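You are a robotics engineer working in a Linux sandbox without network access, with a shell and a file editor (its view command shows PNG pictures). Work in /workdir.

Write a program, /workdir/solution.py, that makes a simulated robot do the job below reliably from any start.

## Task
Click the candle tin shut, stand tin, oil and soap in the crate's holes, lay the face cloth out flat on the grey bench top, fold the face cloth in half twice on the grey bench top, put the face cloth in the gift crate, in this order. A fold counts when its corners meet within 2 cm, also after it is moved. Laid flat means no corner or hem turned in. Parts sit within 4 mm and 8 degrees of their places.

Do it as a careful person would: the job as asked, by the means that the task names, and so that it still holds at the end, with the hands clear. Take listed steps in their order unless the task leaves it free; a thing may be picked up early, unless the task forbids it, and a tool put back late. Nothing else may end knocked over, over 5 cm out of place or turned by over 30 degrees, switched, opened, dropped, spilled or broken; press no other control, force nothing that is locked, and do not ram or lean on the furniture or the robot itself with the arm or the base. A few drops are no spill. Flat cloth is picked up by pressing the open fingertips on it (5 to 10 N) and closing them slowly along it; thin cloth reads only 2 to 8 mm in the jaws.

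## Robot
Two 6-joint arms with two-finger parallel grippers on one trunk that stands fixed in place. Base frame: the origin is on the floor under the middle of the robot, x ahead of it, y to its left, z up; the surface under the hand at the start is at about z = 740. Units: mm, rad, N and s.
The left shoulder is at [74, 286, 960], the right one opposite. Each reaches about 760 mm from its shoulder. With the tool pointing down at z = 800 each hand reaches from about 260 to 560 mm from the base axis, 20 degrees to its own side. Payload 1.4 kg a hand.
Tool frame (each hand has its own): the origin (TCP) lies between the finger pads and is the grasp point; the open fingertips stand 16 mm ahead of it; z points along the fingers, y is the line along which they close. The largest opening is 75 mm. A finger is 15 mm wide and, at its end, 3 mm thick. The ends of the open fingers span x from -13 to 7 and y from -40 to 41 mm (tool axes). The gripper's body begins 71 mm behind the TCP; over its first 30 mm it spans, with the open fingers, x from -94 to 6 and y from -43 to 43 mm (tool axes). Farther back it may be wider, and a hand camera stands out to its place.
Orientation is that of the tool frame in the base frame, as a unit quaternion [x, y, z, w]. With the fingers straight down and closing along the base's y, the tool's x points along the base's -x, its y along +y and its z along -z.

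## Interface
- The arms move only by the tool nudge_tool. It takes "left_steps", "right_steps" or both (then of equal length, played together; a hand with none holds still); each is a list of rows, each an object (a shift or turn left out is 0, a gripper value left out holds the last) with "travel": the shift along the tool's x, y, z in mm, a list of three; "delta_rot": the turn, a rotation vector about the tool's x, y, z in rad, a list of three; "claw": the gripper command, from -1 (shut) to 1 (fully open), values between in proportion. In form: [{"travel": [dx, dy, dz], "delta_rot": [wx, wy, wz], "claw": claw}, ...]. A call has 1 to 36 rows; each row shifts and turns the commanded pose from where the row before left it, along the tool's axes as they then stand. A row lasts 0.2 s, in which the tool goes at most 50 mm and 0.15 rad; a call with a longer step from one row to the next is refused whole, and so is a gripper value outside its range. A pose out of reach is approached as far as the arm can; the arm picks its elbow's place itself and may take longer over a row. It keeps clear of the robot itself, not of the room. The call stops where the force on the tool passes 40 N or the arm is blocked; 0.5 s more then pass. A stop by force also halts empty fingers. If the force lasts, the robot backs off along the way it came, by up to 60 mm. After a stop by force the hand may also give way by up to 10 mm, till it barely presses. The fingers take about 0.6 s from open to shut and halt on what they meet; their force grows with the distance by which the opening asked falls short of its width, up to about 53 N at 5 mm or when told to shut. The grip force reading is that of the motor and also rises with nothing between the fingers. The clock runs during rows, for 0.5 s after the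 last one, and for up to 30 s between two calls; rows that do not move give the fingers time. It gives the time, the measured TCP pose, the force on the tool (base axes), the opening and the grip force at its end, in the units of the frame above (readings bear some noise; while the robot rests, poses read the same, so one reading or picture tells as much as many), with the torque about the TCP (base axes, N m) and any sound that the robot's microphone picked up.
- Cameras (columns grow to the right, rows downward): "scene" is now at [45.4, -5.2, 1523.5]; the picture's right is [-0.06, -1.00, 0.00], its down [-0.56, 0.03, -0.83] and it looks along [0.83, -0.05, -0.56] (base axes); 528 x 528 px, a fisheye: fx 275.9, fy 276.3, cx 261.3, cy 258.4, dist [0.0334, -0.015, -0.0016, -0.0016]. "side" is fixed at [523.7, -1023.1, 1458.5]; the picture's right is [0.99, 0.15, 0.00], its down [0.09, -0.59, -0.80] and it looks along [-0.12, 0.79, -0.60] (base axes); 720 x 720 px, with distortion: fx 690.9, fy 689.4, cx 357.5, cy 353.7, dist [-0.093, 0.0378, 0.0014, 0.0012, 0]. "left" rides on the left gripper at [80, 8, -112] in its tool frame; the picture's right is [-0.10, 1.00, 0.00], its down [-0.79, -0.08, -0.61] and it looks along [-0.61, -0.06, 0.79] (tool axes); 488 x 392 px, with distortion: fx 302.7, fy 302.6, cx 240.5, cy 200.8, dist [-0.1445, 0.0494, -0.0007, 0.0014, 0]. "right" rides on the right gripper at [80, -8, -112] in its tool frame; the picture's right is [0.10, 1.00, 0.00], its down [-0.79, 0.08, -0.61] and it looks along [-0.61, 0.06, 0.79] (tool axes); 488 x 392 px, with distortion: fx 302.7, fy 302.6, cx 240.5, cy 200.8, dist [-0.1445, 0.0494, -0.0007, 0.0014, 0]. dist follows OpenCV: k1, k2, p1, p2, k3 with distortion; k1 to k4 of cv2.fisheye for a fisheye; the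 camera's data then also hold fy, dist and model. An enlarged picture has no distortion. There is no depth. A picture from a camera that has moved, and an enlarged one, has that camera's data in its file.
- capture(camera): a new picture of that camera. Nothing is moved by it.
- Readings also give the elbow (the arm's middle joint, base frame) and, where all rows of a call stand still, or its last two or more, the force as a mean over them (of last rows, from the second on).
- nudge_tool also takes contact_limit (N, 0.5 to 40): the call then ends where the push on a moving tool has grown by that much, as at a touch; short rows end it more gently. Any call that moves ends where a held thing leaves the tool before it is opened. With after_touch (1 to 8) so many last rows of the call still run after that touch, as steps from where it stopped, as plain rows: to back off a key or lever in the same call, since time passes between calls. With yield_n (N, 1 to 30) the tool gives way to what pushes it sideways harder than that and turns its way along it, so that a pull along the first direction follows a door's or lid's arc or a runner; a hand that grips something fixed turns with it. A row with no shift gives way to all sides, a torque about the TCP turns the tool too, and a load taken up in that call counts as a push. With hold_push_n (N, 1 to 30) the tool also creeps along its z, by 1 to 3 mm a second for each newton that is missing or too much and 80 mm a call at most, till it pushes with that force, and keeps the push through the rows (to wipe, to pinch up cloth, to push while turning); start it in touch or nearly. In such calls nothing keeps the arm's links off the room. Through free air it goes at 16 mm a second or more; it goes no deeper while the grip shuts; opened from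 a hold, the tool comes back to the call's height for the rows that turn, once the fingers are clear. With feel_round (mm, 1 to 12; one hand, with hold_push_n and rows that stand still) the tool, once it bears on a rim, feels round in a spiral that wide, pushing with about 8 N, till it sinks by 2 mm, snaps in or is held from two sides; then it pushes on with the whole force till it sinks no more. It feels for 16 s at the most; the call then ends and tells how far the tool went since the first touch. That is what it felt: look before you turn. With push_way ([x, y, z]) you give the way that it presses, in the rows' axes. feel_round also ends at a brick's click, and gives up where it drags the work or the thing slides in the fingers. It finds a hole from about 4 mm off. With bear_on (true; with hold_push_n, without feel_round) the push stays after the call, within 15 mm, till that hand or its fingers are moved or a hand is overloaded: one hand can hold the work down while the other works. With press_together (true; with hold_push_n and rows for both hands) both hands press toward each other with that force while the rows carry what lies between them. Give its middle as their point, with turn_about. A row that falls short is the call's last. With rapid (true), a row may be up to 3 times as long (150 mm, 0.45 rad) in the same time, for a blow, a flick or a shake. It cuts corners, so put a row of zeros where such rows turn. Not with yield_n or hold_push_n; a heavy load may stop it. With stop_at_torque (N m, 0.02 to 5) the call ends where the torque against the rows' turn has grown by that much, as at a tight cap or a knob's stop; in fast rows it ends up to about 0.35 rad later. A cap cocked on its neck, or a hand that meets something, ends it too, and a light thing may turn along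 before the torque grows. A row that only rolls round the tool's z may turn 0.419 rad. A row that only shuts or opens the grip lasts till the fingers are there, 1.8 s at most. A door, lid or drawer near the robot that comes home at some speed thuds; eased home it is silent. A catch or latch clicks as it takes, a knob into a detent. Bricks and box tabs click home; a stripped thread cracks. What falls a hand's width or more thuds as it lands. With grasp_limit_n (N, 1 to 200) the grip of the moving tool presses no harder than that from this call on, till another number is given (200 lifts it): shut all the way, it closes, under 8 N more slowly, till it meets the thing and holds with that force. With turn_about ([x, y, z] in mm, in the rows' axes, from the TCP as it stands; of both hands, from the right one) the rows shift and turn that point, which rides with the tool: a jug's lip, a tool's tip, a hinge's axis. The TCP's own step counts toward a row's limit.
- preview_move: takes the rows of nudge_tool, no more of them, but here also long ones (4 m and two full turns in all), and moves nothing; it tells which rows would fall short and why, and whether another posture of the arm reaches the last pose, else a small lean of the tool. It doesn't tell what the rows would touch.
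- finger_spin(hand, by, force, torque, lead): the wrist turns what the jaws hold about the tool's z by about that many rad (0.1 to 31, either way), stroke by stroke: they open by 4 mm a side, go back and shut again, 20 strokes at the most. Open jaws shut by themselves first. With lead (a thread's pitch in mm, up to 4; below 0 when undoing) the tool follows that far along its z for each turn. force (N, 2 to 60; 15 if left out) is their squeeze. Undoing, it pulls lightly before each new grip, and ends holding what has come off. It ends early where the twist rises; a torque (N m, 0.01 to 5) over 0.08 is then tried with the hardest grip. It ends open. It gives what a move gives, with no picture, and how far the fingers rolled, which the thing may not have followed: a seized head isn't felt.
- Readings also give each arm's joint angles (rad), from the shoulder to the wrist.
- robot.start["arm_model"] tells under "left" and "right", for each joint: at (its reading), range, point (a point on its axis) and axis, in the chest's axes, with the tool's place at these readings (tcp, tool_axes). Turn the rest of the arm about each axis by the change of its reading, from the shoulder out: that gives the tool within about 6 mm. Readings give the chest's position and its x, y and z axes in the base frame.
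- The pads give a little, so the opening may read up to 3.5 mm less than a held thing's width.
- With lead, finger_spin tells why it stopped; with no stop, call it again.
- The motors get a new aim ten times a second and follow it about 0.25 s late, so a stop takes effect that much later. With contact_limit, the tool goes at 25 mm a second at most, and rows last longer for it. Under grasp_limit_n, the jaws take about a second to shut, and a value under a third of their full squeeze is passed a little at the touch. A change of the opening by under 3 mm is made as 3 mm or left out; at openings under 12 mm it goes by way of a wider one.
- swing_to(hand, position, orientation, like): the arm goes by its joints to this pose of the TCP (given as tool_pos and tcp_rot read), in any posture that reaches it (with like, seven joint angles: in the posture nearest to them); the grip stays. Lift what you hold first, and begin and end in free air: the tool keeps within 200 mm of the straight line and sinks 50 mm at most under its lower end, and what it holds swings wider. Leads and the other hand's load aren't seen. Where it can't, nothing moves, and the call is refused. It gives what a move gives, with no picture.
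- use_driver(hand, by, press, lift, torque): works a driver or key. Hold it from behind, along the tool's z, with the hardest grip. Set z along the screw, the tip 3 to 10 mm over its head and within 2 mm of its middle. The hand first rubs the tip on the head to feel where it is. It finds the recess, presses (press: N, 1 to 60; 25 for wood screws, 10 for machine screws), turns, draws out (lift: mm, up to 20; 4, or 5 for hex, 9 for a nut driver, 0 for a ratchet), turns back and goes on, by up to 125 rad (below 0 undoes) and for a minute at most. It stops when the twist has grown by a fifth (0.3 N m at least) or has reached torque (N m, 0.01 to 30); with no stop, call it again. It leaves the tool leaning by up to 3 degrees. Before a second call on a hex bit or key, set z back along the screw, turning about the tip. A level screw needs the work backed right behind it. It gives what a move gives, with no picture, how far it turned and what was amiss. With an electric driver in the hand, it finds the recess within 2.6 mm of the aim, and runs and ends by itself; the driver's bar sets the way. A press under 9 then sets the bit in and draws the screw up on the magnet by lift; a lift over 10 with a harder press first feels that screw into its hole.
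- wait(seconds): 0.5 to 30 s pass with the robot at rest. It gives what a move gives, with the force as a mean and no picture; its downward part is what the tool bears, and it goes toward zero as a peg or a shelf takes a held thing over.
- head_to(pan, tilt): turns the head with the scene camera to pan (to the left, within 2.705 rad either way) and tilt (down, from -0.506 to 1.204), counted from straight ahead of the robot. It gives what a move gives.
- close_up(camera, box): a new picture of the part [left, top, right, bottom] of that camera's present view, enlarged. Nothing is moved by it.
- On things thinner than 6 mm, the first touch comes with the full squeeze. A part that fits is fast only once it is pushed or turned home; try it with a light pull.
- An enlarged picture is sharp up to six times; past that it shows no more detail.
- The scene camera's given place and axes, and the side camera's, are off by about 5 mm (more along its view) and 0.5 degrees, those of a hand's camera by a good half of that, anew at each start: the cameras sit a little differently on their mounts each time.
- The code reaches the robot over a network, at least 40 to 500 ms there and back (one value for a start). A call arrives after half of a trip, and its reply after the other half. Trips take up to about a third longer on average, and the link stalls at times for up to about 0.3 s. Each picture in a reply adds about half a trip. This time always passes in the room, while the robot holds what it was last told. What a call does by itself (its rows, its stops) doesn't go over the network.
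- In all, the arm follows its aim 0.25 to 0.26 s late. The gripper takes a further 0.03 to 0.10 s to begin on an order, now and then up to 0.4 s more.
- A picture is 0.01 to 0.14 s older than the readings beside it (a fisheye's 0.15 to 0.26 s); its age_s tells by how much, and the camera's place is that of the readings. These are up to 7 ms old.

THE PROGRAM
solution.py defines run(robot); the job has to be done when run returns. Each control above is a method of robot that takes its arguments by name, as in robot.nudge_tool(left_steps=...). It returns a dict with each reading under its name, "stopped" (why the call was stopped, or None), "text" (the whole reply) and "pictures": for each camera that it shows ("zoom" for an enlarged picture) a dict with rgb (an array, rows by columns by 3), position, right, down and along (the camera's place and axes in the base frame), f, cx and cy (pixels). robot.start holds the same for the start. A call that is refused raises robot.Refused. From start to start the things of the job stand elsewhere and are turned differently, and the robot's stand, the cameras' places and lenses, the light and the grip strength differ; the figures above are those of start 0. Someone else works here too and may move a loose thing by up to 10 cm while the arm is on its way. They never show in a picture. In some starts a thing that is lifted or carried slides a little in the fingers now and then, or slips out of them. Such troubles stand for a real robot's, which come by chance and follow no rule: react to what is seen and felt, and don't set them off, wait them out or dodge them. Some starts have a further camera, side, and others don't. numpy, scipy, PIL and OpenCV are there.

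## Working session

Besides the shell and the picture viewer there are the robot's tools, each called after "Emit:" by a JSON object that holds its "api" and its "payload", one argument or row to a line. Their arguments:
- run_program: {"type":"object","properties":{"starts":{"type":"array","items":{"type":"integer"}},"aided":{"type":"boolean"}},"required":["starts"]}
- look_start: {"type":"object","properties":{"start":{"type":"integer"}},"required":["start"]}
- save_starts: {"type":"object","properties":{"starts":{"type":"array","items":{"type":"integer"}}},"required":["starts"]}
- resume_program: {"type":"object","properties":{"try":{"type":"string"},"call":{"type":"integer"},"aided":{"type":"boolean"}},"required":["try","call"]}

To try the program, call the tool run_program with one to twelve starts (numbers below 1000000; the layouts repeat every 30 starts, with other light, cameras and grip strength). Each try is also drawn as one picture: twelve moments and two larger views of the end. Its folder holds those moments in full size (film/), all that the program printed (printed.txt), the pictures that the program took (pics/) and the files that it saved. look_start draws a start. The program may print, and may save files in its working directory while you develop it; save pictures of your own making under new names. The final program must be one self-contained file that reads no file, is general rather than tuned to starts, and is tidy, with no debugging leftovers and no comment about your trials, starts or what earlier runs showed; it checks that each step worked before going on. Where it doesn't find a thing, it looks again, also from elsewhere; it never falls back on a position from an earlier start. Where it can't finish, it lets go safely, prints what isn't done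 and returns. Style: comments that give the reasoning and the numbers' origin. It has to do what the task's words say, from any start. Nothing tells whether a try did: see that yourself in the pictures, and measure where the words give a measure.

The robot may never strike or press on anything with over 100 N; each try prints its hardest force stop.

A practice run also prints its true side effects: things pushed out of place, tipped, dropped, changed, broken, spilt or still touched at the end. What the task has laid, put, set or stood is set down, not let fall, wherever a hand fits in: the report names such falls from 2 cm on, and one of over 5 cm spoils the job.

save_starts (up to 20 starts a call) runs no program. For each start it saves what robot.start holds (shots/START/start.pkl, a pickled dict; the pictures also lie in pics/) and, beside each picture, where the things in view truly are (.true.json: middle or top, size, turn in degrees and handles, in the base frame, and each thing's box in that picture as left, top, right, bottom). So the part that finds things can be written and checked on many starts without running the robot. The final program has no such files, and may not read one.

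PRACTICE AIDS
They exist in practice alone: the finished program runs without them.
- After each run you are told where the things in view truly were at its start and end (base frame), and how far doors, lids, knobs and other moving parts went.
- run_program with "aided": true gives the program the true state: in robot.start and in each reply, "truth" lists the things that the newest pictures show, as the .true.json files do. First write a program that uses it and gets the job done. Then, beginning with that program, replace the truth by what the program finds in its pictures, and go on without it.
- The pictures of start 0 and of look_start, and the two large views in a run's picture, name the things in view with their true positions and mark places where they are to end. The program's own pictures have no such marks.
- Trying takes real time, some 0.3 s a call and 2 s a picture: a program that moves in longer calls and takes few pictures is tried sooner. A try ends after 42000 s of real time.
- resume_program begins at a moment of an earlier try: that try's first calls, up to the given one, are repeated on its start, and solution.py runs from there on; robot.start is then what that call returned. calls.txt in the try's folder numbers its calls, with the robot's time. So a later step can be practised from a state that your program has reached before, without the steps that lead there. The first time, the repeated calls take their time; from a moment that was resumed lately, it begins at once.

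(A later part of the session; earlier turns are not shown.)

```bash
cd /workdir; mkdir -p dev; cat > dev/summ.py <<'E'
import json,glob,pickle
for s in range(40):
    T={}
    for f in sorted(glob.glob(f'shots/{s}/pics/*.true.json')):
        for t in json.load(open(f))['things']:
            k=t['name']+('_top' if 'top' in t else '')
            T[k]=t
    d=pickle.load(open(f'shots/{s}/start.pkl','rb'))
    print('---',s,list(d['pictures']),d['left_tool_pos'],d['right_tool_pos'],d['chest position'])
    for k,t in T.items():
        print('   ',k,t.get('centre',t.get('top')),t.get('size'),t.get('yaw'),t.get('lies_open',''),t.get('top_z',''))
E
python3 dev/summ.py | head -290
```

```text
--- 0 ['scene', 'right', 'left', 'side'] [269.6, 42.7, 967.9] [347.0, -284.0, 967.6] [-0.1, -0.1, 959.9]
    gift crate [620.0, -352.0, 760.0] [284.0, 204.0, 40.0] 7.0  
    copper candle tin [496.0, -80.0, 765.0] [54.0, 54.0, 50.0] -51.0  
    bath oil bottle [429.0, -222.0, 778.0] [28.0, 28.0, 76.0] 119.0  
    soap cube [397.0, -542.0, 757.0] [34.0, 34.0, 34.0] -177.0  
    copper tin lid [398.0, -325.0, 746.0] [56.0, 56.0, 12.0] -107.0  
    face cloth [575.0, 29.0, 762.0] None None 0.32 803.0
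    grey bench top_top [573.0, -50.0, 740.0] [1080.0, 530.0] -90.0  
    gift crate_top [583.0, -357.0, 745.0] [194.0, 190.0] 7.0  
--- 1 ['scene', 'right', 'left', 'side'] [266.5, 65.2, 967.6] [325.6, -265.0, 988.7] [0.1, -0.2, 959.9]
    gift crate [603.0, -375.0, 760.0] [284.0, 204.0, 40.0] -71.0  
    copper candle tin [524.0, -90.0, 765.0] [54.0, 54.0, 50.0] 126.0  
    bath oil bottle [429.0, -218.0, 778.0] [28.0, 28.0, 76.0] 2.0  
    soap cube [383.0, -313.0, 757.0] [34.0, 34.0, 34.0] 5.0  
    copper tin lid [356.0, -503.0, 746.0] [56.0, 56.0, 12.0] 28.0  
    face cloth [483.0, 20.0, 765.0] None None 0.28 803.0
    grey bench top_top [573.0, 0.0, 740.0] [1080.0, 530.0] -90.0  
    gift crate_top [590.0, -339.0, 745.0] [194.0, 190.0] -71.0  
--- 2 ['scene', 'right', 'left', 'side'] [329.9, 218.5, 967.6] [272.3, -26.0, 968.1] [0.0, -0.1, 959.8]
    gift crate [543.0, -141.0, 760.0] [284.0, 204.0, 40.0] -102.0  
    copper candle tin [280.0, 133.0, 765.0] [54.0, 54.0, 50.0] 88.0  
    bath oil bottle [371.0, 158.0, 778.0] [28.0, 28.0, 76.0] 2.0  
    soap cube [357.0, -208.0, 757.0] [34.0, 34.0, 34.0] 169.0  
    copper tin lid [351.0, -44.0, 746.0] [56.0, 56.0, 12.0] 177.0  
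    face cloth [404.0, 278.0, 763.0] None None 0.31 804.0
    grey bench top_top [473.0, 150.0, 740.0] [1080.0, 530.0] -90.0  
    gift crate_top [550.0, -104.0, 745.0] [194.0, 190.0] -102.0  
--- 3 ['scene', 'right', 'left', 'side'] [271.6, 36.3, 967.2] [312.0, -242.5, 998.9] [-0.0, -0.2, 959.9]
    gift crate [523.0, -332.0, 760.0] [284.0, 204.0, 40.0] 133.0  
    copper candle tin [259.0, -358.0, 765.0] [54.0, 54.0, 50.0] -14.0  
    bath oil bottle [231.0, -285.0, 778.0] [28.0, 28.0, 76.0] 8.0  
    soap cube [276.0, -484.0, 757.0] [34.0, 34.0, 34.0] -59.0  
    copper tin lid [298.0, -268.0, 746.0] [56.0, 56.0, 12.0] -83.0  
    face cloth [462.0, 2.0, 765.0] None None 0.28 808.0
    gift crate_top [549.0, -360.0, 745.0] [194.0, 190.0] 133.0  
--- 4 ['scene', 'right', 'left', 'side'] [272.1, -36.6, 967.8] [279.7, -278.3, 967.4] [0.0, -0.1, 960.0]
    gift crate [538.0, -335.0, 760.0] [284.0, 204.0, 40.0] -97.0  
    copper candle tin [308.0, -586.0, 765.0] [54.0, 54.0, 50.0] -40.0  
    bath oil bottle [424.0, -564.0, 778.0] [28.0, 28.0, 76.0] -118.0  
    soap cube [344.0, -510.0, 757.0] [34.0, 34.0, 34.0] -4.0  
    copper tin lid [323.0, -432.0, 746.0] [56.0, 56.0, 12.0] -112.0  
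    face cloth [376.0, -90.0, 765.0] None None 0.28 805.0
    grey bench top_top [523.0, -150.0, 740.0] [1080.0, 530.0] -90.0  
    gift crate_top [542.0, -298.0, 745.0] [194.0, 190.0] -97.0  
--- 5 ['scene', 'right', 'left', 'side'] [272.7, -28.9, 967.9] [276.2, -282.2, 967.4] [-0.0, 0.0, 960.2]
    gift crate [512.0, -389.0, 760.0] [284.0, 204.0, 40.0] 166.0  
    copper candle tin [266.0, -237.0, 765.0] [54.0, 54.0, 50.0] -133.0  
    bath oil bottle [288.0, -379.0, 778.0] [28.0, 28.0, 76.0] 140.0  
    soap cube [295.0, -464.0, 757.0] [34.0, 34.0, 34.0] 15.0  
    copper tin lid [222.0, -451.0, 746.0] [56.0, 56.0, 12.0] 88.0  
    face cloth [299.0, -28.0, 764.0] None None 0.29 803.0
    grey bench top_top [423.0, -100.0, 740.0] [1080.0, 530.0] -90.0  
    gift crate_top [549.0, -398.0, 745.0] [194.0, 190.0] 166.0  
--- 6 ['scene', 'right', 'left', 'side'] [274.2, 6.0, 967.8] [355.9, -340.9, 967.7] [0.1, 0.1, 959.9]
    gift crate [502.0, -373.0, 760.0] [284.0, 204.0, 40.0] -63.0  
    copper candle tin [253.0, -474.0, 765.0] [54.0, 54.0, 50.0] 63.0  
    bath oil bottle [209.0, -224.0, 778.0] [28.0, 28.0, 76.0] 25.0  
    soap cube [309.0, -264.0, 757.0] [34.0, 34.0, 34.0] -178.0  
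    copper tin lid [225.0, -573.0, 746.0] [56.0, 56.0, 12.0] 57.0  
    face cloth [411.0, -59.0, 763.0] None None 0.31 806.0
    grey bench top_top [423.0, -100.0, 740.0] [1080.0, 530.0] -90.0  
    gift crate_top [484.0, -339.0, 745.0] [194.0, 190.0] -63.0  
--- 7 ['scene', 'right', 'left', 'side'] [272.9, 28.4, 967.6] [282.1, -178.9, 1004.7] [0.1, -0.0, 960.0]
    gift crate [533.0, -356.0, 760.0] [284.0, 204.0, 40.0] 69.0  
    copper candle tin [323.0, -200.0, 765.0] [54.0, 54.0, 50.0] 147.0  
    bath oil bottle [333.0, -486.0, 778.0] [28.0, 28.0, 76.0] -28.0  
    soap cube [255.0, -48.0, 757.0] [34.0, 34.0, 34.0] 169.0  
    copper tin lid [304.0, -363.0, 746.0] [56.0, 56.0, 12.0] 137.0  
    face cloth [451.0, 33.0, 763.0] None None 0.31 802.0
    grey bench top_top [473.0, -50.0, 740.0] [1080.0, 530.0] -90.0  
    gift crate_top [520.0, -392.0, 745.0] [194.0, 190.0] 69.0  
--- 8 ['scene', 'right', 'left', 'side'] [288.2, 170.1, 1000.8] [281.7, -431.2, 999.5] [-0.1, -0.1, 960.0]
    gift crate [655.0, -33.0, 760.0] [284.0, 204.0, 40.0] 141.0  
    copper candle tin [333.0, -15.0, 765.0] [54.0, 54.0, 50.0] -1.0  
    bath oil bottle [423.0, -125.0, 778.0] [28.0, 28.0, 76.0] -127.0  
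    soap cube [601.0, -264.0, 757.0] [34.0, 34.0, 34.0] 125.0  
    copper tin lid [521.0, -214.0, 746.0] [56.0, 56.0, 12.0] -118.0  
    face cloth [403.0, 182.0, 763.0] None None 0.31 806.0
    grey bench top_top [441.0, 158.0, 740.0] [1080.0, 530.0] -45.0  
    gift crate_top [684.0, -57.0, 745.0] [194.0, 190.0] 141.0  
--- 9 ['scene', 'right', 'left', 'side'] [272.0, -20.7, 968.4] [253.5, -302.5, 967.3] [-0.0, 0.0, 960.0]
    gift crate [667.0, -478.0, 760.0] [284.0, 204.0, 40.0] 14.0  
    copper candle tin [499.0, -182.0, 765.0] [54.0, 54.0, 50.0] 173.0  
    bath oil bottle [448.0, -291.0, 778.0] [28.0, 28.0, 76.0] 99.0  
    soap cube [396.0, -606.0, 757.0] [34.0, 34.0, 34.0] 128.0  
    copper tin lid [452.0, -394.0, 746.0] [56.0, 56.0, 12.0] -86.0  
    face cloth [468.0, -96.0, 767.0] None None 0.25 811.0
    grey bench top_top [573.0, -150.0, 740.0] [1080.0, 530.0] -90.0  
    gift crate_top [630.0, -487.0, 745.0] [194.0, 190.0] 14.0  
--- 10 ['scene', 'right', 'left', 'side'] [269.5, -50.5, 968.0] [340.1, -357.2, 967.9] [-0.1, -0.1, 960.0]
    gift crate [518.0, -389.0, 760.0] [284.0, 204.0, 40.0] 179.0  
    copper candle tin [330.0, -218.0, 765.0] [54.0, 54.0, 50.0] -5.0  
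    bath oil bottle [315.0, -565.0, 778.0] [28.0, 28.0, 76.0] 113.0  
    soap cube [339.0, -643.0, 757.0] [34.0, 34.0, 34.0] -14.0  
    copper tin lid [299.0, -423.0, 746.0] [56.0, 56.0, 12.0] -106.0  
    face cloth [427.0, -59.0, 764.0] None None 0.3 808.0
    grey bench top_top [473.0, -150.0, 740.0] [1080.0, 530.0] -90.0  
    gift crate_top [556.0, -390.0, 745.0] [194.0, 190.0] 179.0  
--- 11 ['scene', 'right', 'left', 'side'] [272.3, 31.4, 967.5] [343.2, -332.1, 967.8] [0.1, 0.0, 960.1]
    gift crate [565.0, -396.0, 760.0] [284.0, 204.0, 40.0] 24.0  
    copper candle tin [472.0, -114.0, 765.0] [54.0, 54.0, 50.0] 95.0  
    bath oil bottle [405.0, -594.0, 778.0] [28.0, 28.0, 76.0] 8.0  
    soap cube [331.0, -286.0, 757.0] [34.0, 34.0, 34.0] -14.0  
    copper tin lid [341.0, -445.0, 746.0] [56.0, 56.0, 12.0] -96.0  
    face cloth [472.0, 6.0, 766.0] None None 0.26 809.0
    grey bench top_top [523.0, -100.0, 740.0] [1080.0, 530.0] -90.0  
    gift crate_top [530.0, -411.0, 745.0] [194.0, 190.0] 24.0  
--- 12 ['scene', 'right', 'left', 'side'] [285.5, 273.5, 982.9] [296.8, -401.2, 959.5] [0.1, 0.2, 960.0]
    gift crate [627.0, -98.0, 760.0] [284.0, 204.0, 40.0] -155.0  
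    copper candle tin [426.0, 204.0, 765.0] [54.0, 54.0, 50.0] -79.0  
    bath oil bottle [336.0, -213.0, 778.0] [28.0, 28.0, 76.0] -165.0  
    soap cube [355.0, -113.0, 757.0] [34.0, 34.0, 34.0] -174.0  
    copper tin lid [371.0, 88.0, 746.0] [56.0, 56.0, 12.0] 46.0  
    face cloth [500.0, 221.0, 766.0] None None 0.27 814.0
    grey bench top_top [573.0, 250.0, 740.0] [1080.0, 530.0] -90.0  
    gift crate_top [661.0, -82.0, 745.0] [194.0, 190.0] -155.0  
--- 13 ['scene', 'right', 'left', 'side'] [253.7, 101.1, 1016.7] [252.0, -471.6, 966.2] [0.1, -0.0, 960.0]
    gift crate [630.0, -238.0, 760.0] [284.0, 204.0, 40.0] -126.0  
    copper candle tin [512.0, 12.0, 765.0] [54.0, 54.0, 50.0] -168.0  
    bath oil bottle [343.0, -402.0, 778.0] [28.0, 28.0, 76.0] -151.0  
    soap cube [373.0, -312.0, 757.0] [34.0, 34.0, 34.0] 54.0  
    copper tin lid [367.0, -204.0, 746.0] [56.0, 56.0, 12.0] -159.0  
    face cloth [450.0, 103.0, 767.0] None None 0.28 809.0
    grey bench top_top [573.0, 50.0, 740.0] [1080.0, 530.0] -90.0  
    gift crate_top [652.0, -208.0, 745.0] [194.0, 190.0] -126.0  
--- 14 ['scene', 'right', 'left', 'side'] [273.6, 12.3, 967.6] [169.3, -537.8, 967.6] [-0.2, 0.0, 960.0]
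    gift crate [546.0, -365.0, 760.0] [284.0, 204.0, 40.0] 52.0  
    copper candle tin [310.0, -464.0, 765.0] [54.0, 54.0, 50.0] 99.0  
    bath oil bottle [235.0, -594.0, 778.0] [28.0, 28.0, 76.0] 110.0  
    soap cube [306.0, -574.0, 757.0] [34.0, 34.0, 34.0] -134.0  
    copper tin lid [318.0, -333.0, 746.0] [56.0, 56.0, 12.0] -77.0  
    face cloth [452.0, -7.0, 765.0] None None 0.28 806.0
    grey bench top_top [473.0, -100.0, 740.0] [1080.0, 530.0] -90.0  
    gift crate_top [523.0, -395.0, 745.0] [194.0, 190.0] 52.0  
--- 15 ['scene', 'right', 'left', 'side'] [273.2, 6.5, 968.1] [165.5, -536.1, 967.2] [0.0, -0.1, 960.1]
    gift crate [551.0, -474.0, 760.0] [284.0, 204.0, 40.0] -104.0  
    copper candle tin [327.0, -339.0, 765.0] [54.0, 54.0, 50.0] -177.0  
    bath oil bottle [347.0, -209.0, 778.0] [28.0, 28.0, 76.0] -158.0  
    soap cube [371.0, -506.0, 757.0] [34.0, 34.0, 34.0] -17.0  
    copper tin lid [251.0, -457.0, 746.0] [56.0, 56.0, 12.0] 169.0  
    face cloth [425.0, -146.0, 763.0] None None 0.32 804.0
    grey bench top_top [473.0, -150.0, 740.0] [1080.0, 530.0] -90.0  
    gift crate_top [560.0, -437.0, 745.0] [194.0, 190.0] -104.0  
--- 16 ['scene', 'right', 'left', 'side'] [315.4, 107.3, 967.5] [309.4, -125.9, 967.9] [0.1, 0.0, 960.0]
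    gift crate [533.0, -294.0, 760.0] [284.0, 204.0, 40.0] 22.0  
    copper candle tin [471.0, 25.0, 765.0] [54.0, 54.0, 50.0] 126.0  
    bath oil bottle [322.0, -259.0, 778.0] [28.0, 28.0, 76.0] 42.0  
    soap cube [416.0, -113.0, 757.0] [34.0, 34.0, 34.0] 97.0  
    copper tin lid [272.0, 47.0, 746.0] [56.0, 56.0, 12.0] 55.0  
    face cloth [425.0, 165.0, 764.0] None None 0.29 804.0
    grey bench top_top [473.0, 50.0, 740.0] [1080.0, 530.0] -90.0  
    gift crate_top [498.0, -308.0, 745.0] [194.0, 190.0] 22.0  
--- 17 ['scene', 'right', 'left', 'side'] [272.6, 30.5, 989.6] [199.0, -520.1, 987.6] [0.1, 0.2, 960.1]
    gift crate [605.0, -410.0, 760.0] [284.0, 204.0, 40.0] 138.0  
    copper candle tin [352.0, -255.0, 765.0] [54.0, 54.0, 50.0] -81.0  
    bath oil bottle [379.0, -411.0, 778.0] [28.0, 28.0, 76.0] 160.0  
    soap cube [386.0, -539.0, 757.0] [34.0, 34.0, 34.0] 121.0  
    copper tin lid [304.0, -355.0, 746.0] [56.0, 56.0, 12.0] -66.0  
    face cloth [478.0, -40.0, 764.0] None None 0.31 806.0
    grey bench top_top [523.0, -50.0, 740.0] [1080.0, 530.0] -90.0  
    gift crate_top [633.0, -436.0, 745.0] [194.0, 190.0] 138.0  
--- 18 ['scene', 'right', 'left', 'side'] [331.7, 214.2, 967.7] [286.7, -421.4, 966.6] [-0.2, -0.1, 960.1]
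    gift crate [679.0, 15.0, 760.0] [284.0, 204.0, 40.0] -157.0  
    copper candle tin [366.0, -64.0, 765.0] [54.0, 54.0, 50.0] -40.0  
    bath oil bottle [419.0, 43.0, 778.0] [28.0, 28.0, 76.0] -92.0  
    soap cube [741.0, -258.0, 757.0] [34.0, 34.0, 34.0] 72.0  
    copper tin lid [535.0, -175.0, 746.0] [56.0, 56.0, 12.0] 51.0  
    face cloth [328.0, 147.0, 765.0] None None 0.28 810.0
    grey bench top_top [441.0, 158.0, 740.0] [1080.0, 530.0] -45.0  
    gift crate_top [714.0, 30.0, 745.0] [194.0, 190.0] -157.0  
--- 19 ['scene', 'right', 'left', 'side'] [327.6, 434.3, 967.6] [315.0, -347.4, 964.9] [0.0, -0.0, 959.8]
    gift crate [550.0, 306.0, 760.0] [284.0, 204.0, 40.0] -58.0  
    copper candle tin [436.0, 107.0, 765.0] [54.0, 54.0, 50.0] 51.0  
    bath oil bottle [603.0, 27.0, 778.0] [28.0, 28.0, 76.0] 21.0  
    soap cube [677.0, 76.0, 757.0] [34.0, 34.0, 34.0] -157.0  
    copper tin lid [297.0, 261.0, 746.0] [56.0, 56.0, 12.0] -59.0  
    face cloth [358.0, 343.0, 769.0] None None 0.24 808.0
    grey bench top_top [405.0, 405.0, 740.0] [1080.0, 530.0] -45.0  
    gift crate_top [530.0, 338.0, 745.0] [194.0, 190.0] -58.0  
--- 20 ['scene', 'right', 'left', 'side'] [273.5, 11.3, 968.0] [323.8, -332.5, 967.5] [0.1, -0.0, 960.1]
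    gift crate [568.0, -362.0, 760.0] [284.0, 204.0, 40.0] 131.0  
    copper candle tin [314.0, -232.0, 765.0] [54.0, 54.0, 50.0] 158.0  
    bath oil bottle [325.0, -374.0, 778.0] [28.0, 28.0, 76.0] -140.0  
    soap cube [297.0, -540.0, 757.0] [34.0, 34.0, 34.0] -130.0  
    copper tin lid [323.0, -452.0, 746.0] [56.0, 56.0, 12.0] 64.0  
    face cloth [496.0, 10.0, 766.0] None None 0.27 810.0
    grey bench top_top [523.0, -100.0, 740.0] [1080.0, 530.0] -90.0  
    gift crate_top [593.0, -390.0, 745.0] [194.0, 190.0] 131.0  
--- 21 ['scene', 'right', 'left', 'side'] [272.6, 1.5, 968.4] [200.9, -519.9, 967.5] [-0.0, 0.2, 960.2]
    gift crate [603.0, -408.0, 760.0] [284.0, 204.0, 40.0] 171.0  
    copper candle tin [376.0, -200.0, 765.0] [54.0, 54.0, 50.0] -94.0  
    bath oil bottle [371.0, -401.0, 778.0] [28.0, 28.0, 76.0] -58.0  
    soap cube [348.0, -471.0, 757.0] [34.0, 34.0, 34.0] 63.0  
    copper tin lid [379.0, -551.0, 746.0] [56.0, 56.0, 12.0] 34.0  
    face cloth [527.0, 16.0, 765.0] None None 0.29 810.0
    grey bench top_top [573.0, -50.0, 740.0] [1080.0, 530.0] -90.0  
    gift crate_top [640.0, -414.0, 745.0] [194.0, 190.0] 171.0  
--- 22 ['scene', 'right', 'left', 'side'] [270.7, -36.7, 968.1] [231.7, -319.2, 967.3] [0.1, 0.1, 959.9]
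    gift crate [535.0, -506.0, 760.0] [284.0, 204.0, 40.0] 41.0  
    copper candle tin [344.0, -227.0, 765.0] [54.0, 54.0, 50.0] -67.0  
    bath oil bottle [313.0, -456.0, 778.0] [28.0, 28.0, 76.0] -168.0  
    soap cube [234.0, -373.0, 757.0] [34.0, 34.0, 34.0] -172.0  
    copper tin lid [301.0, -605.0, 746.0] [56.0, 56.0, 12.0] -107.0  
    face cloth [394.0, -50.0, 764.0] None None 0.3 805.0
    grey bench top_top [473.0, -150.0, 740.0] [1080.0, 530.0] -90.0  
    gift crate_top [506.0, -531.0, 745.0] [194.0, 190.0] 41.0  
--- 23 ['scene', 'right', 'left', 'side'] [273.4, 21.5, 967.7] [214.5, -508.9, 967.1] [-0.2, -0.0, 959.9]
    gift crate [585.0, -407.0, 760.0] [284.0, 204.0, 40.0] 111.0  
    copper candle tin [362.0, -244.0, 765.0] [54.0, 54.0, 50.0] -105.0  
    bath oil bottle [544.0, -196.0, 778.0] [28.0, 28.0, 76.0] -2.0  
    soap cube [358.0, -552.0, 757.0] [34.0, 34.0, 34.0] -102.0  
    copper tin lid [477.0, -141.0, 746.0] [56.0, 56.0, 12.0] -175.0  
    face cloth [536.0, -12.0, 764.0] None None 0.3 803.0
    grey bench top_top [523.0, -50.0, 740.0] [1080.0, 530.0] -90.0  
    gift crate_top [599.0, -443.0, 745.0] [194.0, 190.0] 111.0  
--- 24 ['scene', 'right', 'left', 'side'] [302.7, 140.5, 968.0] [278.5, -436.0, 989.2] [-0.0, 0.1, 960.0]
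    gift crate [711.0, -26.0, 760.0] [284.0, 204.0, 40.0] -65.0  
    copper candle tin [319.0, 27.0, 765.0] [54.0, 54.0, 50.0] 9.0  
    bath oil bottle [473.0, -190.0, 778.0] [28.0, 28.0, 76.0] -10.0  
    soap cube [572.0, -288.0, 757.0] [34.0, 34.0, 34.0] 57.0  
    copper tin lid [663.0, -267.0, 746.0] [56.0, 56.0, 12.0] -39.0  
    face cloth [404.0, 92.0, 765.0] None None 0.3 808.0
    gift crate_top [696.0, 9.0, 745.0] [194.0, 190.0] -65.0  
--- 25 ['scene', 'right', 'left', 'side'] [270.1, 45.3, 967.5] [273.7, -189.4, 1022.5] [0.1, -0.1, 960.1]
    gift crate [601.0, -374.0, 760.0] [284.0, 204.0, 40.0] -6.0  
    copper candle tin [345.0, -209.0, 765.0] [54.0, 54.0, 50.0] 81.0  
    bath oil bottle [499.0, -117.0, 778.0] [28.0, 28.0, 76.0] 3.0  
    soap cube [353.0, -467.0, 757.0] [34.0, 34.0, 34.0] 165.0  
    copper tin lid [455.0, -193.0, 746.0] [56.0, 56.0, 12.0] -94.0  
    face cloth [532.0, 13.0, 764.0] None None 0.29 803.0
    grey bench top_top [573.0, -50.0, 740.0] [1080.0, 530.0] -90.0  
    gift crate_top [563.0, -369.0, 745.0] [194.0, 190.0] -6.0  
--- 26 ['scene', 'right', 'left', 'side'] [271.2, 39.4, 967.4] [208.1, -508.6, 1013.0] [0.1, 0.0, 960.2]
    gift crate [654.0, -382.0, 760.0] [284.0, 204.0, 40.0] 142.0  
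    copper candle tin [362.0, -231.0, 765.0] [54.0, 54.0, 50.0] -80.0  
    bath oil bottle [347.0, -389.0, 778.0] [28.0, 28.0, 76.0] -41.0  
    soap cube [433.0, -541.0, 757.0] [34.0, 34.0, 34.0] 32.0  
    copper tin lid [393.0, -317.0, 746.0] [56.0, 56.0, 12.0] -112.0  
    face cloth [537.0, 37.0, 765.0] None None 0.29 809.0
    grey bench top_top [573.0, -50.0, 740.0] [1080.0, 530.0] -90.0  
    gift crate_top [685.0, -405.0, 745.0] [194.0, 190.0] 142.0  
--- 27 ['scene', 'right', 'left', 'side'] [341.7, 197.1, 967.9] [266.0, -456.5, 966.5] [-0.0, -0.0, 960.1]
    gift crate [733.0, -42.0, 760.0] [284.0, 204.0, 40.0] -77.0  
    copper candle tin [435.0, -60.0, 765.0] [54.0, 54.0, 50.0] -83.0  
    bath oil bottle [648.0, -258.0, 778.0] [28.0, 28.0, 76.0] 58.0  
    soap cube [520.0, -269.0, 757.0] [34.0, 34.0, 34.0] -59.0  
    copper tin lid [493.0, -181.0, 746.0] [56.0, 56.0, 12.0] -40.0  
    face cloth [444.0, 121.0, 765.0] None None 0.29 811.0
    grey bench top_top [511.0, 87.0, 740.0] [1080.0, 530.0] -45.0  
    gift crate_top [724.0, -5.0, 745.0] [194.0, 190.0] -77.0  
--- 28 ['scene', 'right', 'left', 'side'] [268.8, 47.8, 967.8] [343.3, -195.2, 967.8] [0.2, 0.1, 960.0]
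    gift crate [485.0, -300.0, 760.0] [284.0, 204.0, 40.0] -75.0  
    copper candle tin [229.0, -229.0, 765.0] [54.0, 54.0, 50.0] -115.0  
    bath oil bottle [235.0, -372.0, 778.0] [28.0, 28.0, 76.0] -106.0  
    soap cube [227.0, -433.0, 757.0] [34.0, 34.0, 34.0] 127.0  
    copper tin lid [231.0, 5.0, 746.0] [56.0, 56.0, 12.0] 44.0  
    face cloth [333.0, 30.0, 765.0] None None 0.3 805.0
    grey bench top_top [423.0, 0.0, 740.0] [1080.0, 530.0] -90.0  
    gift crate_top [475.0, -264.0, 745.0] [194.0, 190.0] -75.0  
--- 29 ['scene', 'right', 'left', 'side'] [272.4, -17.7, 968.2] [159.2, -542.2, 1021.5] [0.0, -0.1, 960.0]
    gift crate [542.0, -503.0, 760.0] [284.0, 204.0, 40.0] -17.0  
    copper candle tin [345.0, -281.0, 765.0] [54.0, 54.0, 50.0] 98.0  
    bath oil bottle [254.0, -355.0, 778.0] [28.0, 28.0, 76.0] -105.0  
    soap cube [338.0, -643.0, 757.0] [34.0, 34.0, 34.0] 38.0  
    copper tin lid [293.0, -442.0, 746.0] [56.0, 56.0, 12.0] 4.0  
    face cloth [415.0, -159.0, 765.0] None None 0.28 807.0
    grey bench top_top [473.0, -150.0, 740.0] [1080.0, 530.0] -90.0  
    gift crate_top [506.0, -492.0, 745.0] [194.0, 190.0] -17.0  
--- 30 ['scene', 'right', 'left', 'side'] [264.8, 67.6, 967.6] [219.8, -501.1, 1025.3] [-0.0, 0.1, 959.9]
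    gift crate [620.0, -352.0, 760.0] [284.0, 204.0, 40.0] 7.0  
    copper candle tin [496.0, -80.0, 765.0] [54.0, 54.0, 50.0] -51.0  
    bath oil bottle [429.0, -222.0, 778.0] [28.0, 28.0, 76.0] 119.0  
    soap cube [397.0, -542.0, 757.0] [34.0, 34.0, 34.0] -177.0  
    copper tin lid [398.0, -325.0, 746.0] [56.0, 56.0, 12.0] -107.0  
    face cloth [575.0, 29.0, 762.0] None None 0.32 803.0
    grey bench top_top [573.0, -50.0, 740.0] [1080.0, 530.0] -90.0  
    gift crate_top [583.0, -357.0, 745.0] [194.0, 190.0] 7.0  
--- 31 ['scene', 'right', 'left', 'side'] [318.1, 101.3, 967.8] [227.1, -497.3, 967.7] [-0.1, -0.1, 960.0]
    gift crate [603.0, -375.0, 760.0] [284.0, 204.0, 40.0] -71.0  
    copper candle tin [524.0, -90.0, 765.0] [54.0, 54.0, 50.0] 126.0  
    bath oil bottle [429.0, -218.0, 778.0] [28.0, 28.0, 76.0] 2.0  
    soap cube [383.0, -313.0, 757.0] [34.0, 34.0, 34.0] 5.0  
    copper tin lid [356.0, -503.0, 746.0] [56.0, 56.0, 12.0] 28.0  
    face cloth [483.0, 20.0, 765.0] None None 0.28 803.0
    grey bench top_top [573.0, 0.0, 740.0] [1080.0, 530.0] -90.0  
    gift crate_top [590.0, -339.0, 745.0] [194.0, 190.0] -71.0  
--- 32 ['scene', 'right', 'left', 'side'] [298.6, 260.9, 967.8] [269.1, -59.0, 1014.5] [0.1, -0.0, 959.9]
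    gift crate [543.0, -141.0, 760.0] [284.0, 204.0, 40.0] -102.0  
    copper candle tin [280.0, 133.0, 765.0] [54.0, 54.0, 50.0] 88.0  
    bath oil bottle [371.0, 158.0, 778.0] [28.0, 28.0, 76.0] 2.0  Exception ignored on flushing sys.stdout:
BrokenPipeError: [Errno 32] Broken pipe
```

```bash
cd /workdir; cat > dev/mont.py <<'E'
import sys,pickle,numpy as np
from PIL import Image
cam=sys.argv[1]; ss=[int(a) for a in sys.argv[3:]]
ims=[pickle.load(open(f'shots/{s}/start.pkl','rb'))['pictures'][cam]['rgb'] for s in ss]
n=int(np.ceil(np.sqrt(len(ims))))
h,w=ims[0].shape[:2]
M=np.zeros((h*int(np.ceil(len(ims)/n)),w*n,3),np.uint8)
for i,im in enumerate(ims): M[i//n*h:(i//n+1)*h,i%n*w:(i%n+1)*w]=im
Image.fromarray(M).save(sys.argv[2])
E
python3 dev/mont.py side dev/m1.png 1 2 8 19; python3 dev/mont.py side dev/m2.png 3 9 18 28;  python3 dev/mont.py scene dev/m3.png 1 2 8 19 3 9 18 28 24
```

```text
(no output)
```

View /workdir/dev/m1.png

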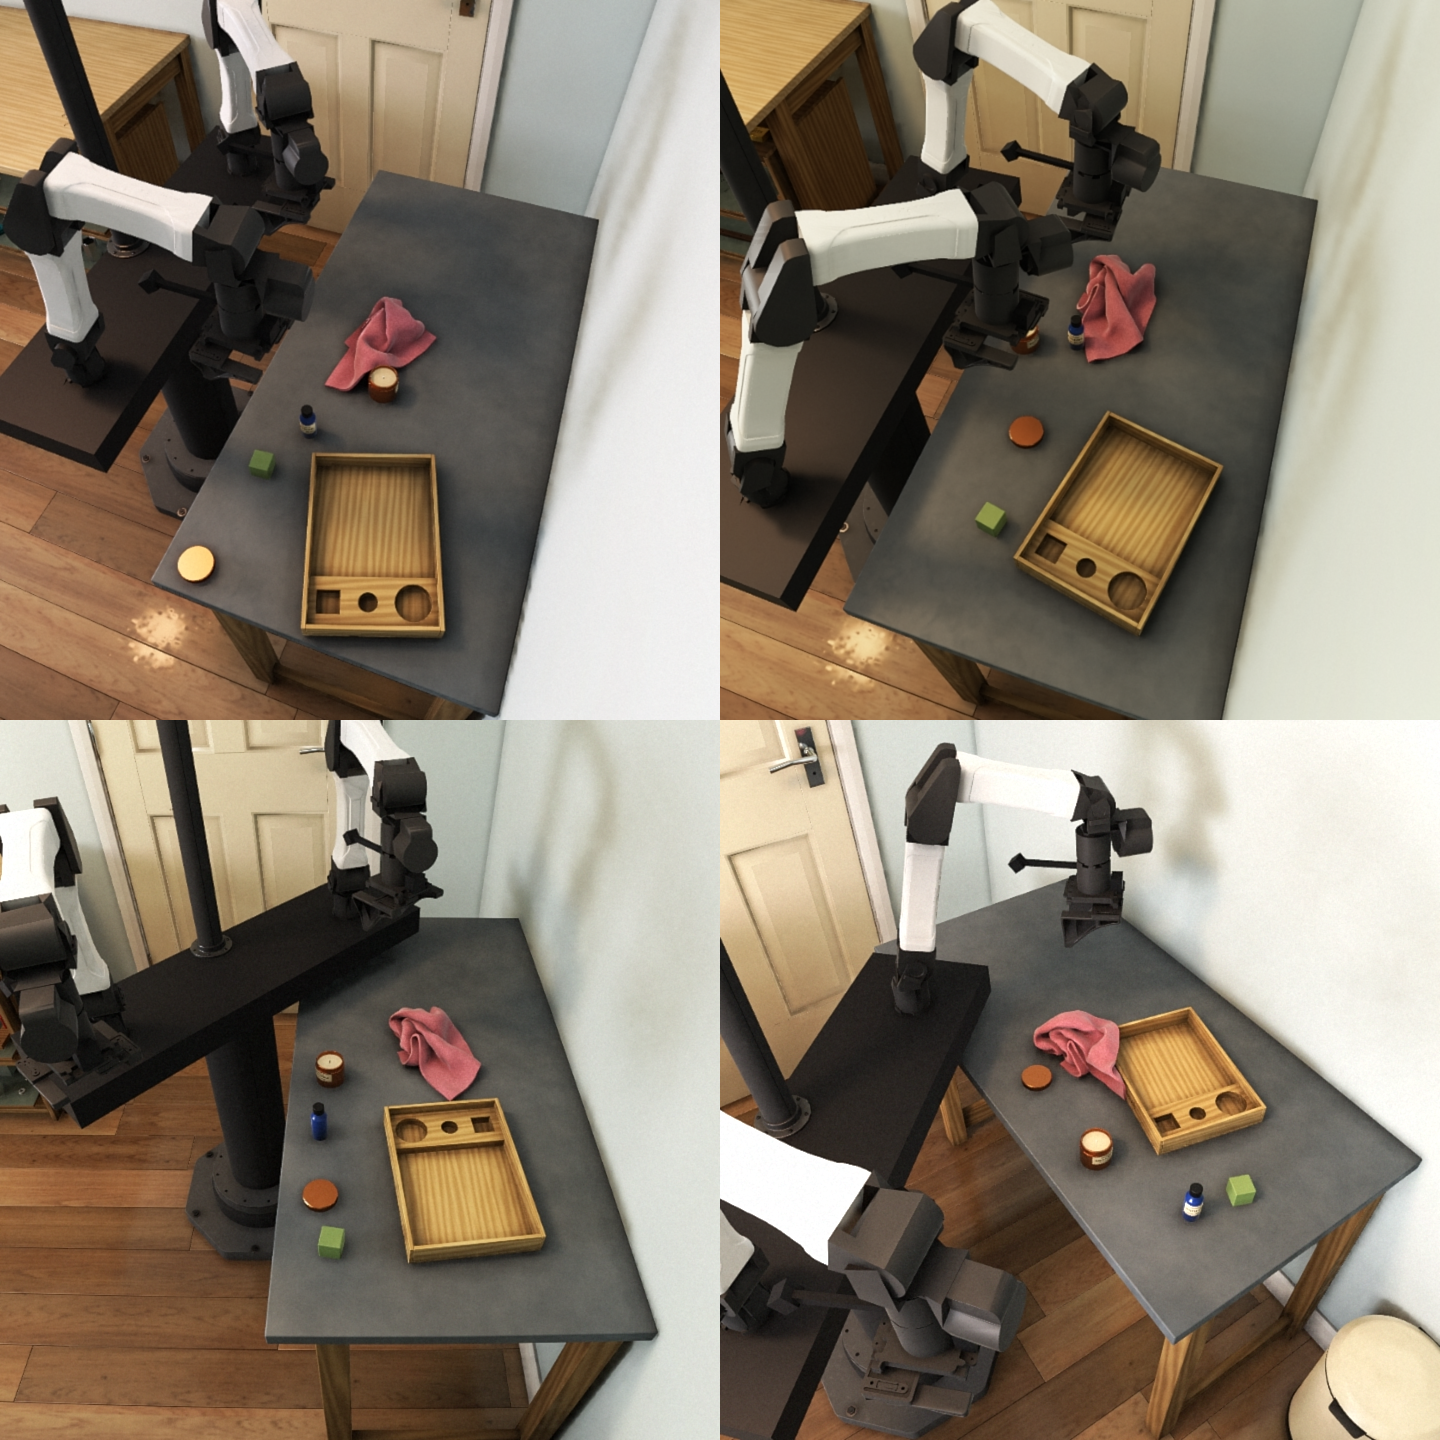

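View /workdir/dev/m3.png

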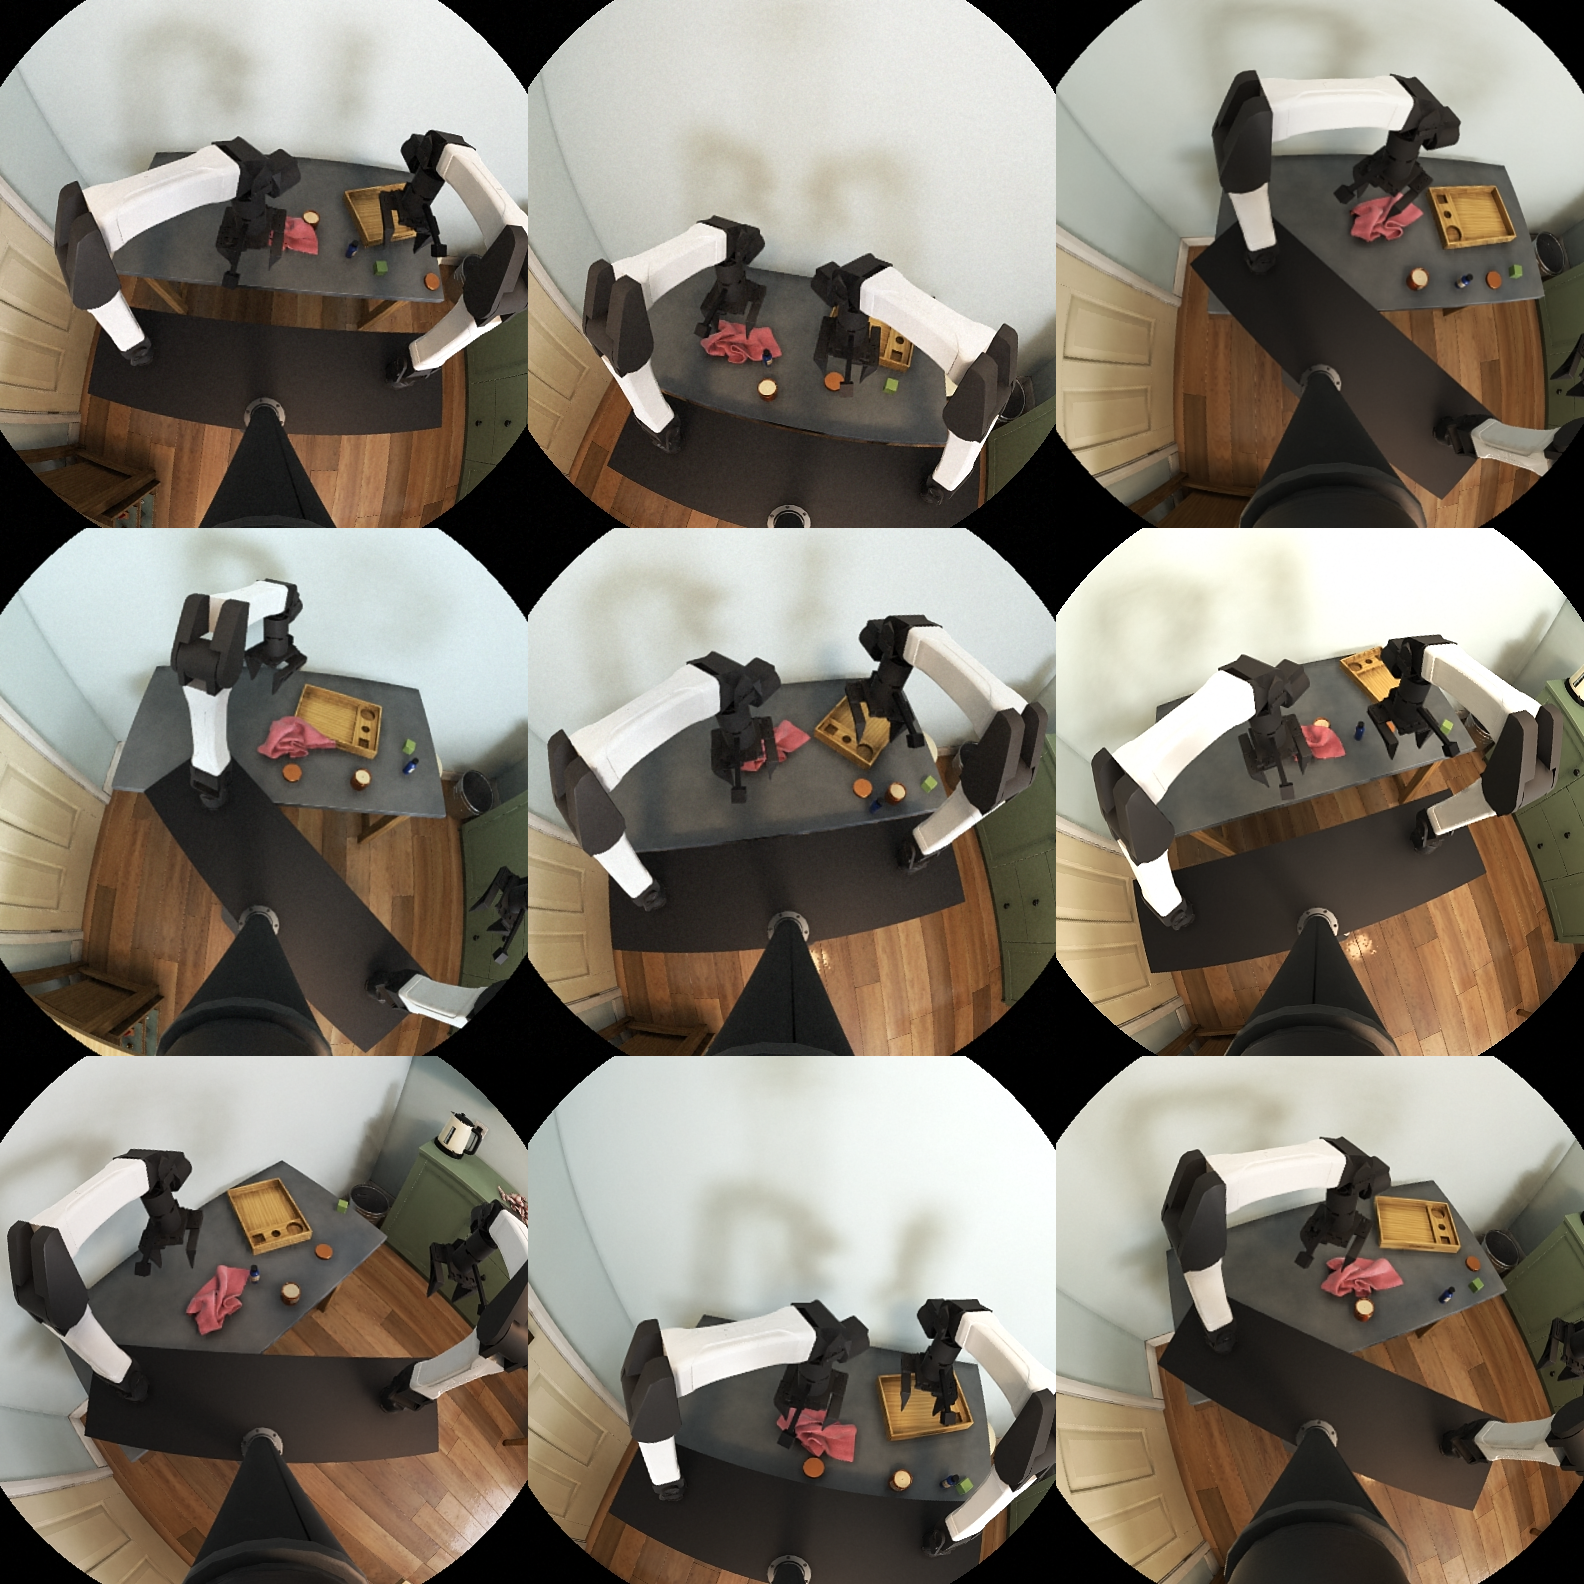

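```bash
cd /workdir; cat > solution.py <<'E'
import numpy as np, time
def show(r):
    print({k:v for k,v in r.items() if k not in('pictures','text','arm_model')})
    print('TEXT',r['text'])
    print('PICS',{c:(p['rgb'].shape,[k for k in p]) for c,p in r['pictures'].items()})
def run(robot):
    print([a for a in dir(robot) if not a.startswith('_')])
    t=time.time()
    r=robot.nudge_tool(left_steps=[{"travel":[0,40,-10]}]*8,right_steps=[{"travel":[15,-30,-10]}]*8)
    show(r); print('wall',time.time()-t); t=time.time()
    r=robot.head_to(pan=-0.2,tilt=1.0)
    show(r); print('wall',time.time()-t); t=time.time()
    r=robot.capture(camera='scene')
    show(r); print('wall',time.time()-t); t=time.time()
    r=robot.close_up(camera='scene',box=[170,170,290,290])
    show(r); print('wall',time.time()-t); t=time.time()
    print({k:v for k,v in r['pictures']['zoom'].items() if k!='rgb'})
    r=robot.close_up(camera='scene',box=[280,180,400,300])
    r=robot.close_up(camera='scene',box=[120,140,420,340])
    print({k:v for k,v in r['pictures']['zoom'].items() if k!='rgb'},r['pictures']['zoom']['rgb'].shape)
    r=robot.close_up(camera='right',box=[120,100,360,340])
    print({k:v for k,v in r['pictures']['zoom'].items() if k!='rgb'},r['pictures']['zoom']['rgb'].shape)
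    r=robot.preview_move(left_steps=[{"travel":[-400,0,200]}])
    show(r); print('wall',time.time()-t); t=time.time()
    r=robot.wait(seconds=1)
    show(r); print('wall',time.time()-t); t=time.time()
    r=robot.swing_to(hand='left',position=[350,300,900],orientation=[0,1,0,0])
    show(r); print('wall',time.time()-t); t=time.time()
E
```

```text
(no output)
```

Emit:
{"api": "run_program", "payload": {
  "starts": [0],
  "aided": true
}}

```text
start 0: the program ran to its end; ended at 11 s after 10 calls; force stops 0; side effects: none; picture: runs/003_start0/film.png
truly, at the start (base frame, mm): gift crate middle [620.0, -352.0, 760.0], turned 7.0 degrees; copper candle tin middle [496.0, -80.0, 765.0], turned -51.0 degrees; bath oil bottle middle [429.0, -222.0, 778.0], turned 119.0 degrees; soap cube middle [397.0, -542.0, 757.0], turned -177.0 degrees; copper tin lid middle [398.0, -325.0, 746.0], turned -107.0 degrees; face cloth middle [575.0, 29.0, 762.0], its own corners [[608.0, 85.0, 743.0], [513.0, 42.0, 743.0], [528.0, -123.0, 743.0], [637.0, 88.0, 743.0]], 32% lying open; grey bench top top [573.0, -50.0, 740.0], turned -90.0 degrees; gift crate top [583.0, -357.0, 745.0], turned 7.0 degrees
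truly, at the end (base frame, mm): gift crate middle [620.0, -352.0, 760.0], turned 7.0 degrees; copper candle tin middle [496.0, -80.0, 765.0], turned -51.0 degrees; bath oil bottle middle [429.0, -222.0, 778.0], turned 119.0 degrees; soap cube middle [397.0, -542.0, 757.0], turned -177.0 degrees; copper tin lid middle [398.0, -325.0, 746.0], turned -107.0 degrees; face cloth middle [575.0, 29.0, 762.0], its own corners [[608.0, 85.0, 743.0], [513.0, 42.0, 743.0], [528.0, -123.0, 743.0], [637.0, 88.0, 743.0]], 32% lying open; grey bench top top [573.0, -50.0, 740.0], turned -90.0 degrees; gift crate top [583.0, -357.0, 745.0], turned 7.0 degrees
-0.002], 'left_elbow': [152.0, 300.0, 1214.1], 'right_tool_pos': [243.6, -492.4, 1033.8], 'right_tcp_rot': [0.002, 1.0, -0.002, 0.003], 'right_force': [-0.5, 1.5, -0.2], 'right_torque': [-0.04, 0.03, -0.03], 'right_grip_width': 75.0, 'right_finger_force': 0.1, 'right_joint angles': [-0.702, 0.113, 0.0, 1.491, 1.532, 1.571, -0.7], 'right_elbow': [98.0, -332.0, 1221.9], 'chest position': [-0.1, -0.1, 959.9], 'chest axes': [[1.0, 0.0, 0.0], [0.0, 1.0, 0.0], [0.0, 0.0, 1.0]], 'head pan, tilt': [-0.202, 1.0], 'truth': [{'name': 'gift crate', 'centre': [620.0, -352.0, 760.0], 'size': [284.0, 204.0, 40.0], 'yaw': 7.0, 'tilt': 0, 'foot_top_z': [740.0, 780.0]}, {'name': 'copper candle tin', 'centre': [496.0, -80.0, 765.0], 'size': [54.0, 54.0, 50.0], 'yaw': -51.0, 'tilt': 0, 'foot_top_z': [740.0, 790.0]}, {'name': 'bath oil bottle', 'centre': [429.0, -222.0, 778.0], 'size': [28.0, 28.0, 76.0], 'yaw': 119.0, 'tilt': 0, 'foot_top_z': [740.0, 816.0]}, {'name': 'soap cube', 'centre': [397.0, -542.0, 757.0], 'size': [34.0, 34.0, 34.0], 'yaw': -177.0, 'tilt': 0, 'foot_top_z': [740.0, 774.0]}, {'name': 'copper tin lid', 'centre': [398.0, -325.0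, 746.0], 'size': [56.0, 56.0, 12.0], 'yaw': -107.0, 'tilt': 0, 'foot_top_z': [740.0, 753.0]}, {'name': 'face cloth', 'centre': [575.0, 29.0, 762.0], 'corners': [[585.0, -106.0, 744.0], [649.0, 95.0, 744.0], [581.0, 128.0, 751.0], [528.0, -123.0, 743.0]], 'top_z': 803.0, 'own_corners': [[608.0, 85.0, 743.0], [513.0, 42.0, 743.0], [528.0, -123.0, 743.0], [637.0, 88.0, 743.0]], 'lies_open': 0.32}, {'name': 'grey bench top', 'top': [573.0, -50.0, 740.0], 'size': [1080.0, 530.0], 'yaw': -90.0}, {'name': 'gift crate', 'top': [583.0, -357.0, 745.0], 'size': [194.0, 190.0], 'yaw': 7.0}]}
TEXT time_s: 10.7
left_tool_pos: [350.0, 301.0, 901.2]
left_tcp_rot: [0.003, 1.0, 0.007, 0.001]
left_force: [-0.5, 0.0, 1.1]
left_torque: [0.02, 0.01, -0.02]
left_grip_width: 75.0
left_finger_force: 0.1
left_joint angles: [0.003, 0.276, 0.0, 1.826, 1.038, 1.585, -0.002]
left_elbow: [152.0, 300.0, 1214.1]
right_tool_pos: [243.6, -492.4, 1033.8]
right_tcp_rot: [0.002, 1.0, -0.002, 0.003]
right_force: [-0.5, 1.5, -0.2]
right_torque: [-0.04, 0.03, -0.03]
right_grip_width: 75.0
right_finger_force: 0.1
right_joint angles: [-0.702, 0.113, 0.0, 1.491, 1.532, 1.571, -0.7]
right_elbow: [98.0, -332.0, 1221.9]
chest position: [-0.1, -0.1, 959.9]
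chest axes: [[1.0, 0.0, 0.0], [0.0, 1.0, 0.0], [0.0, 0.0, 1.0]]
head pan, tilt: [-0.202, 1.0]
PICS {}
wall 4.05035662651062
```

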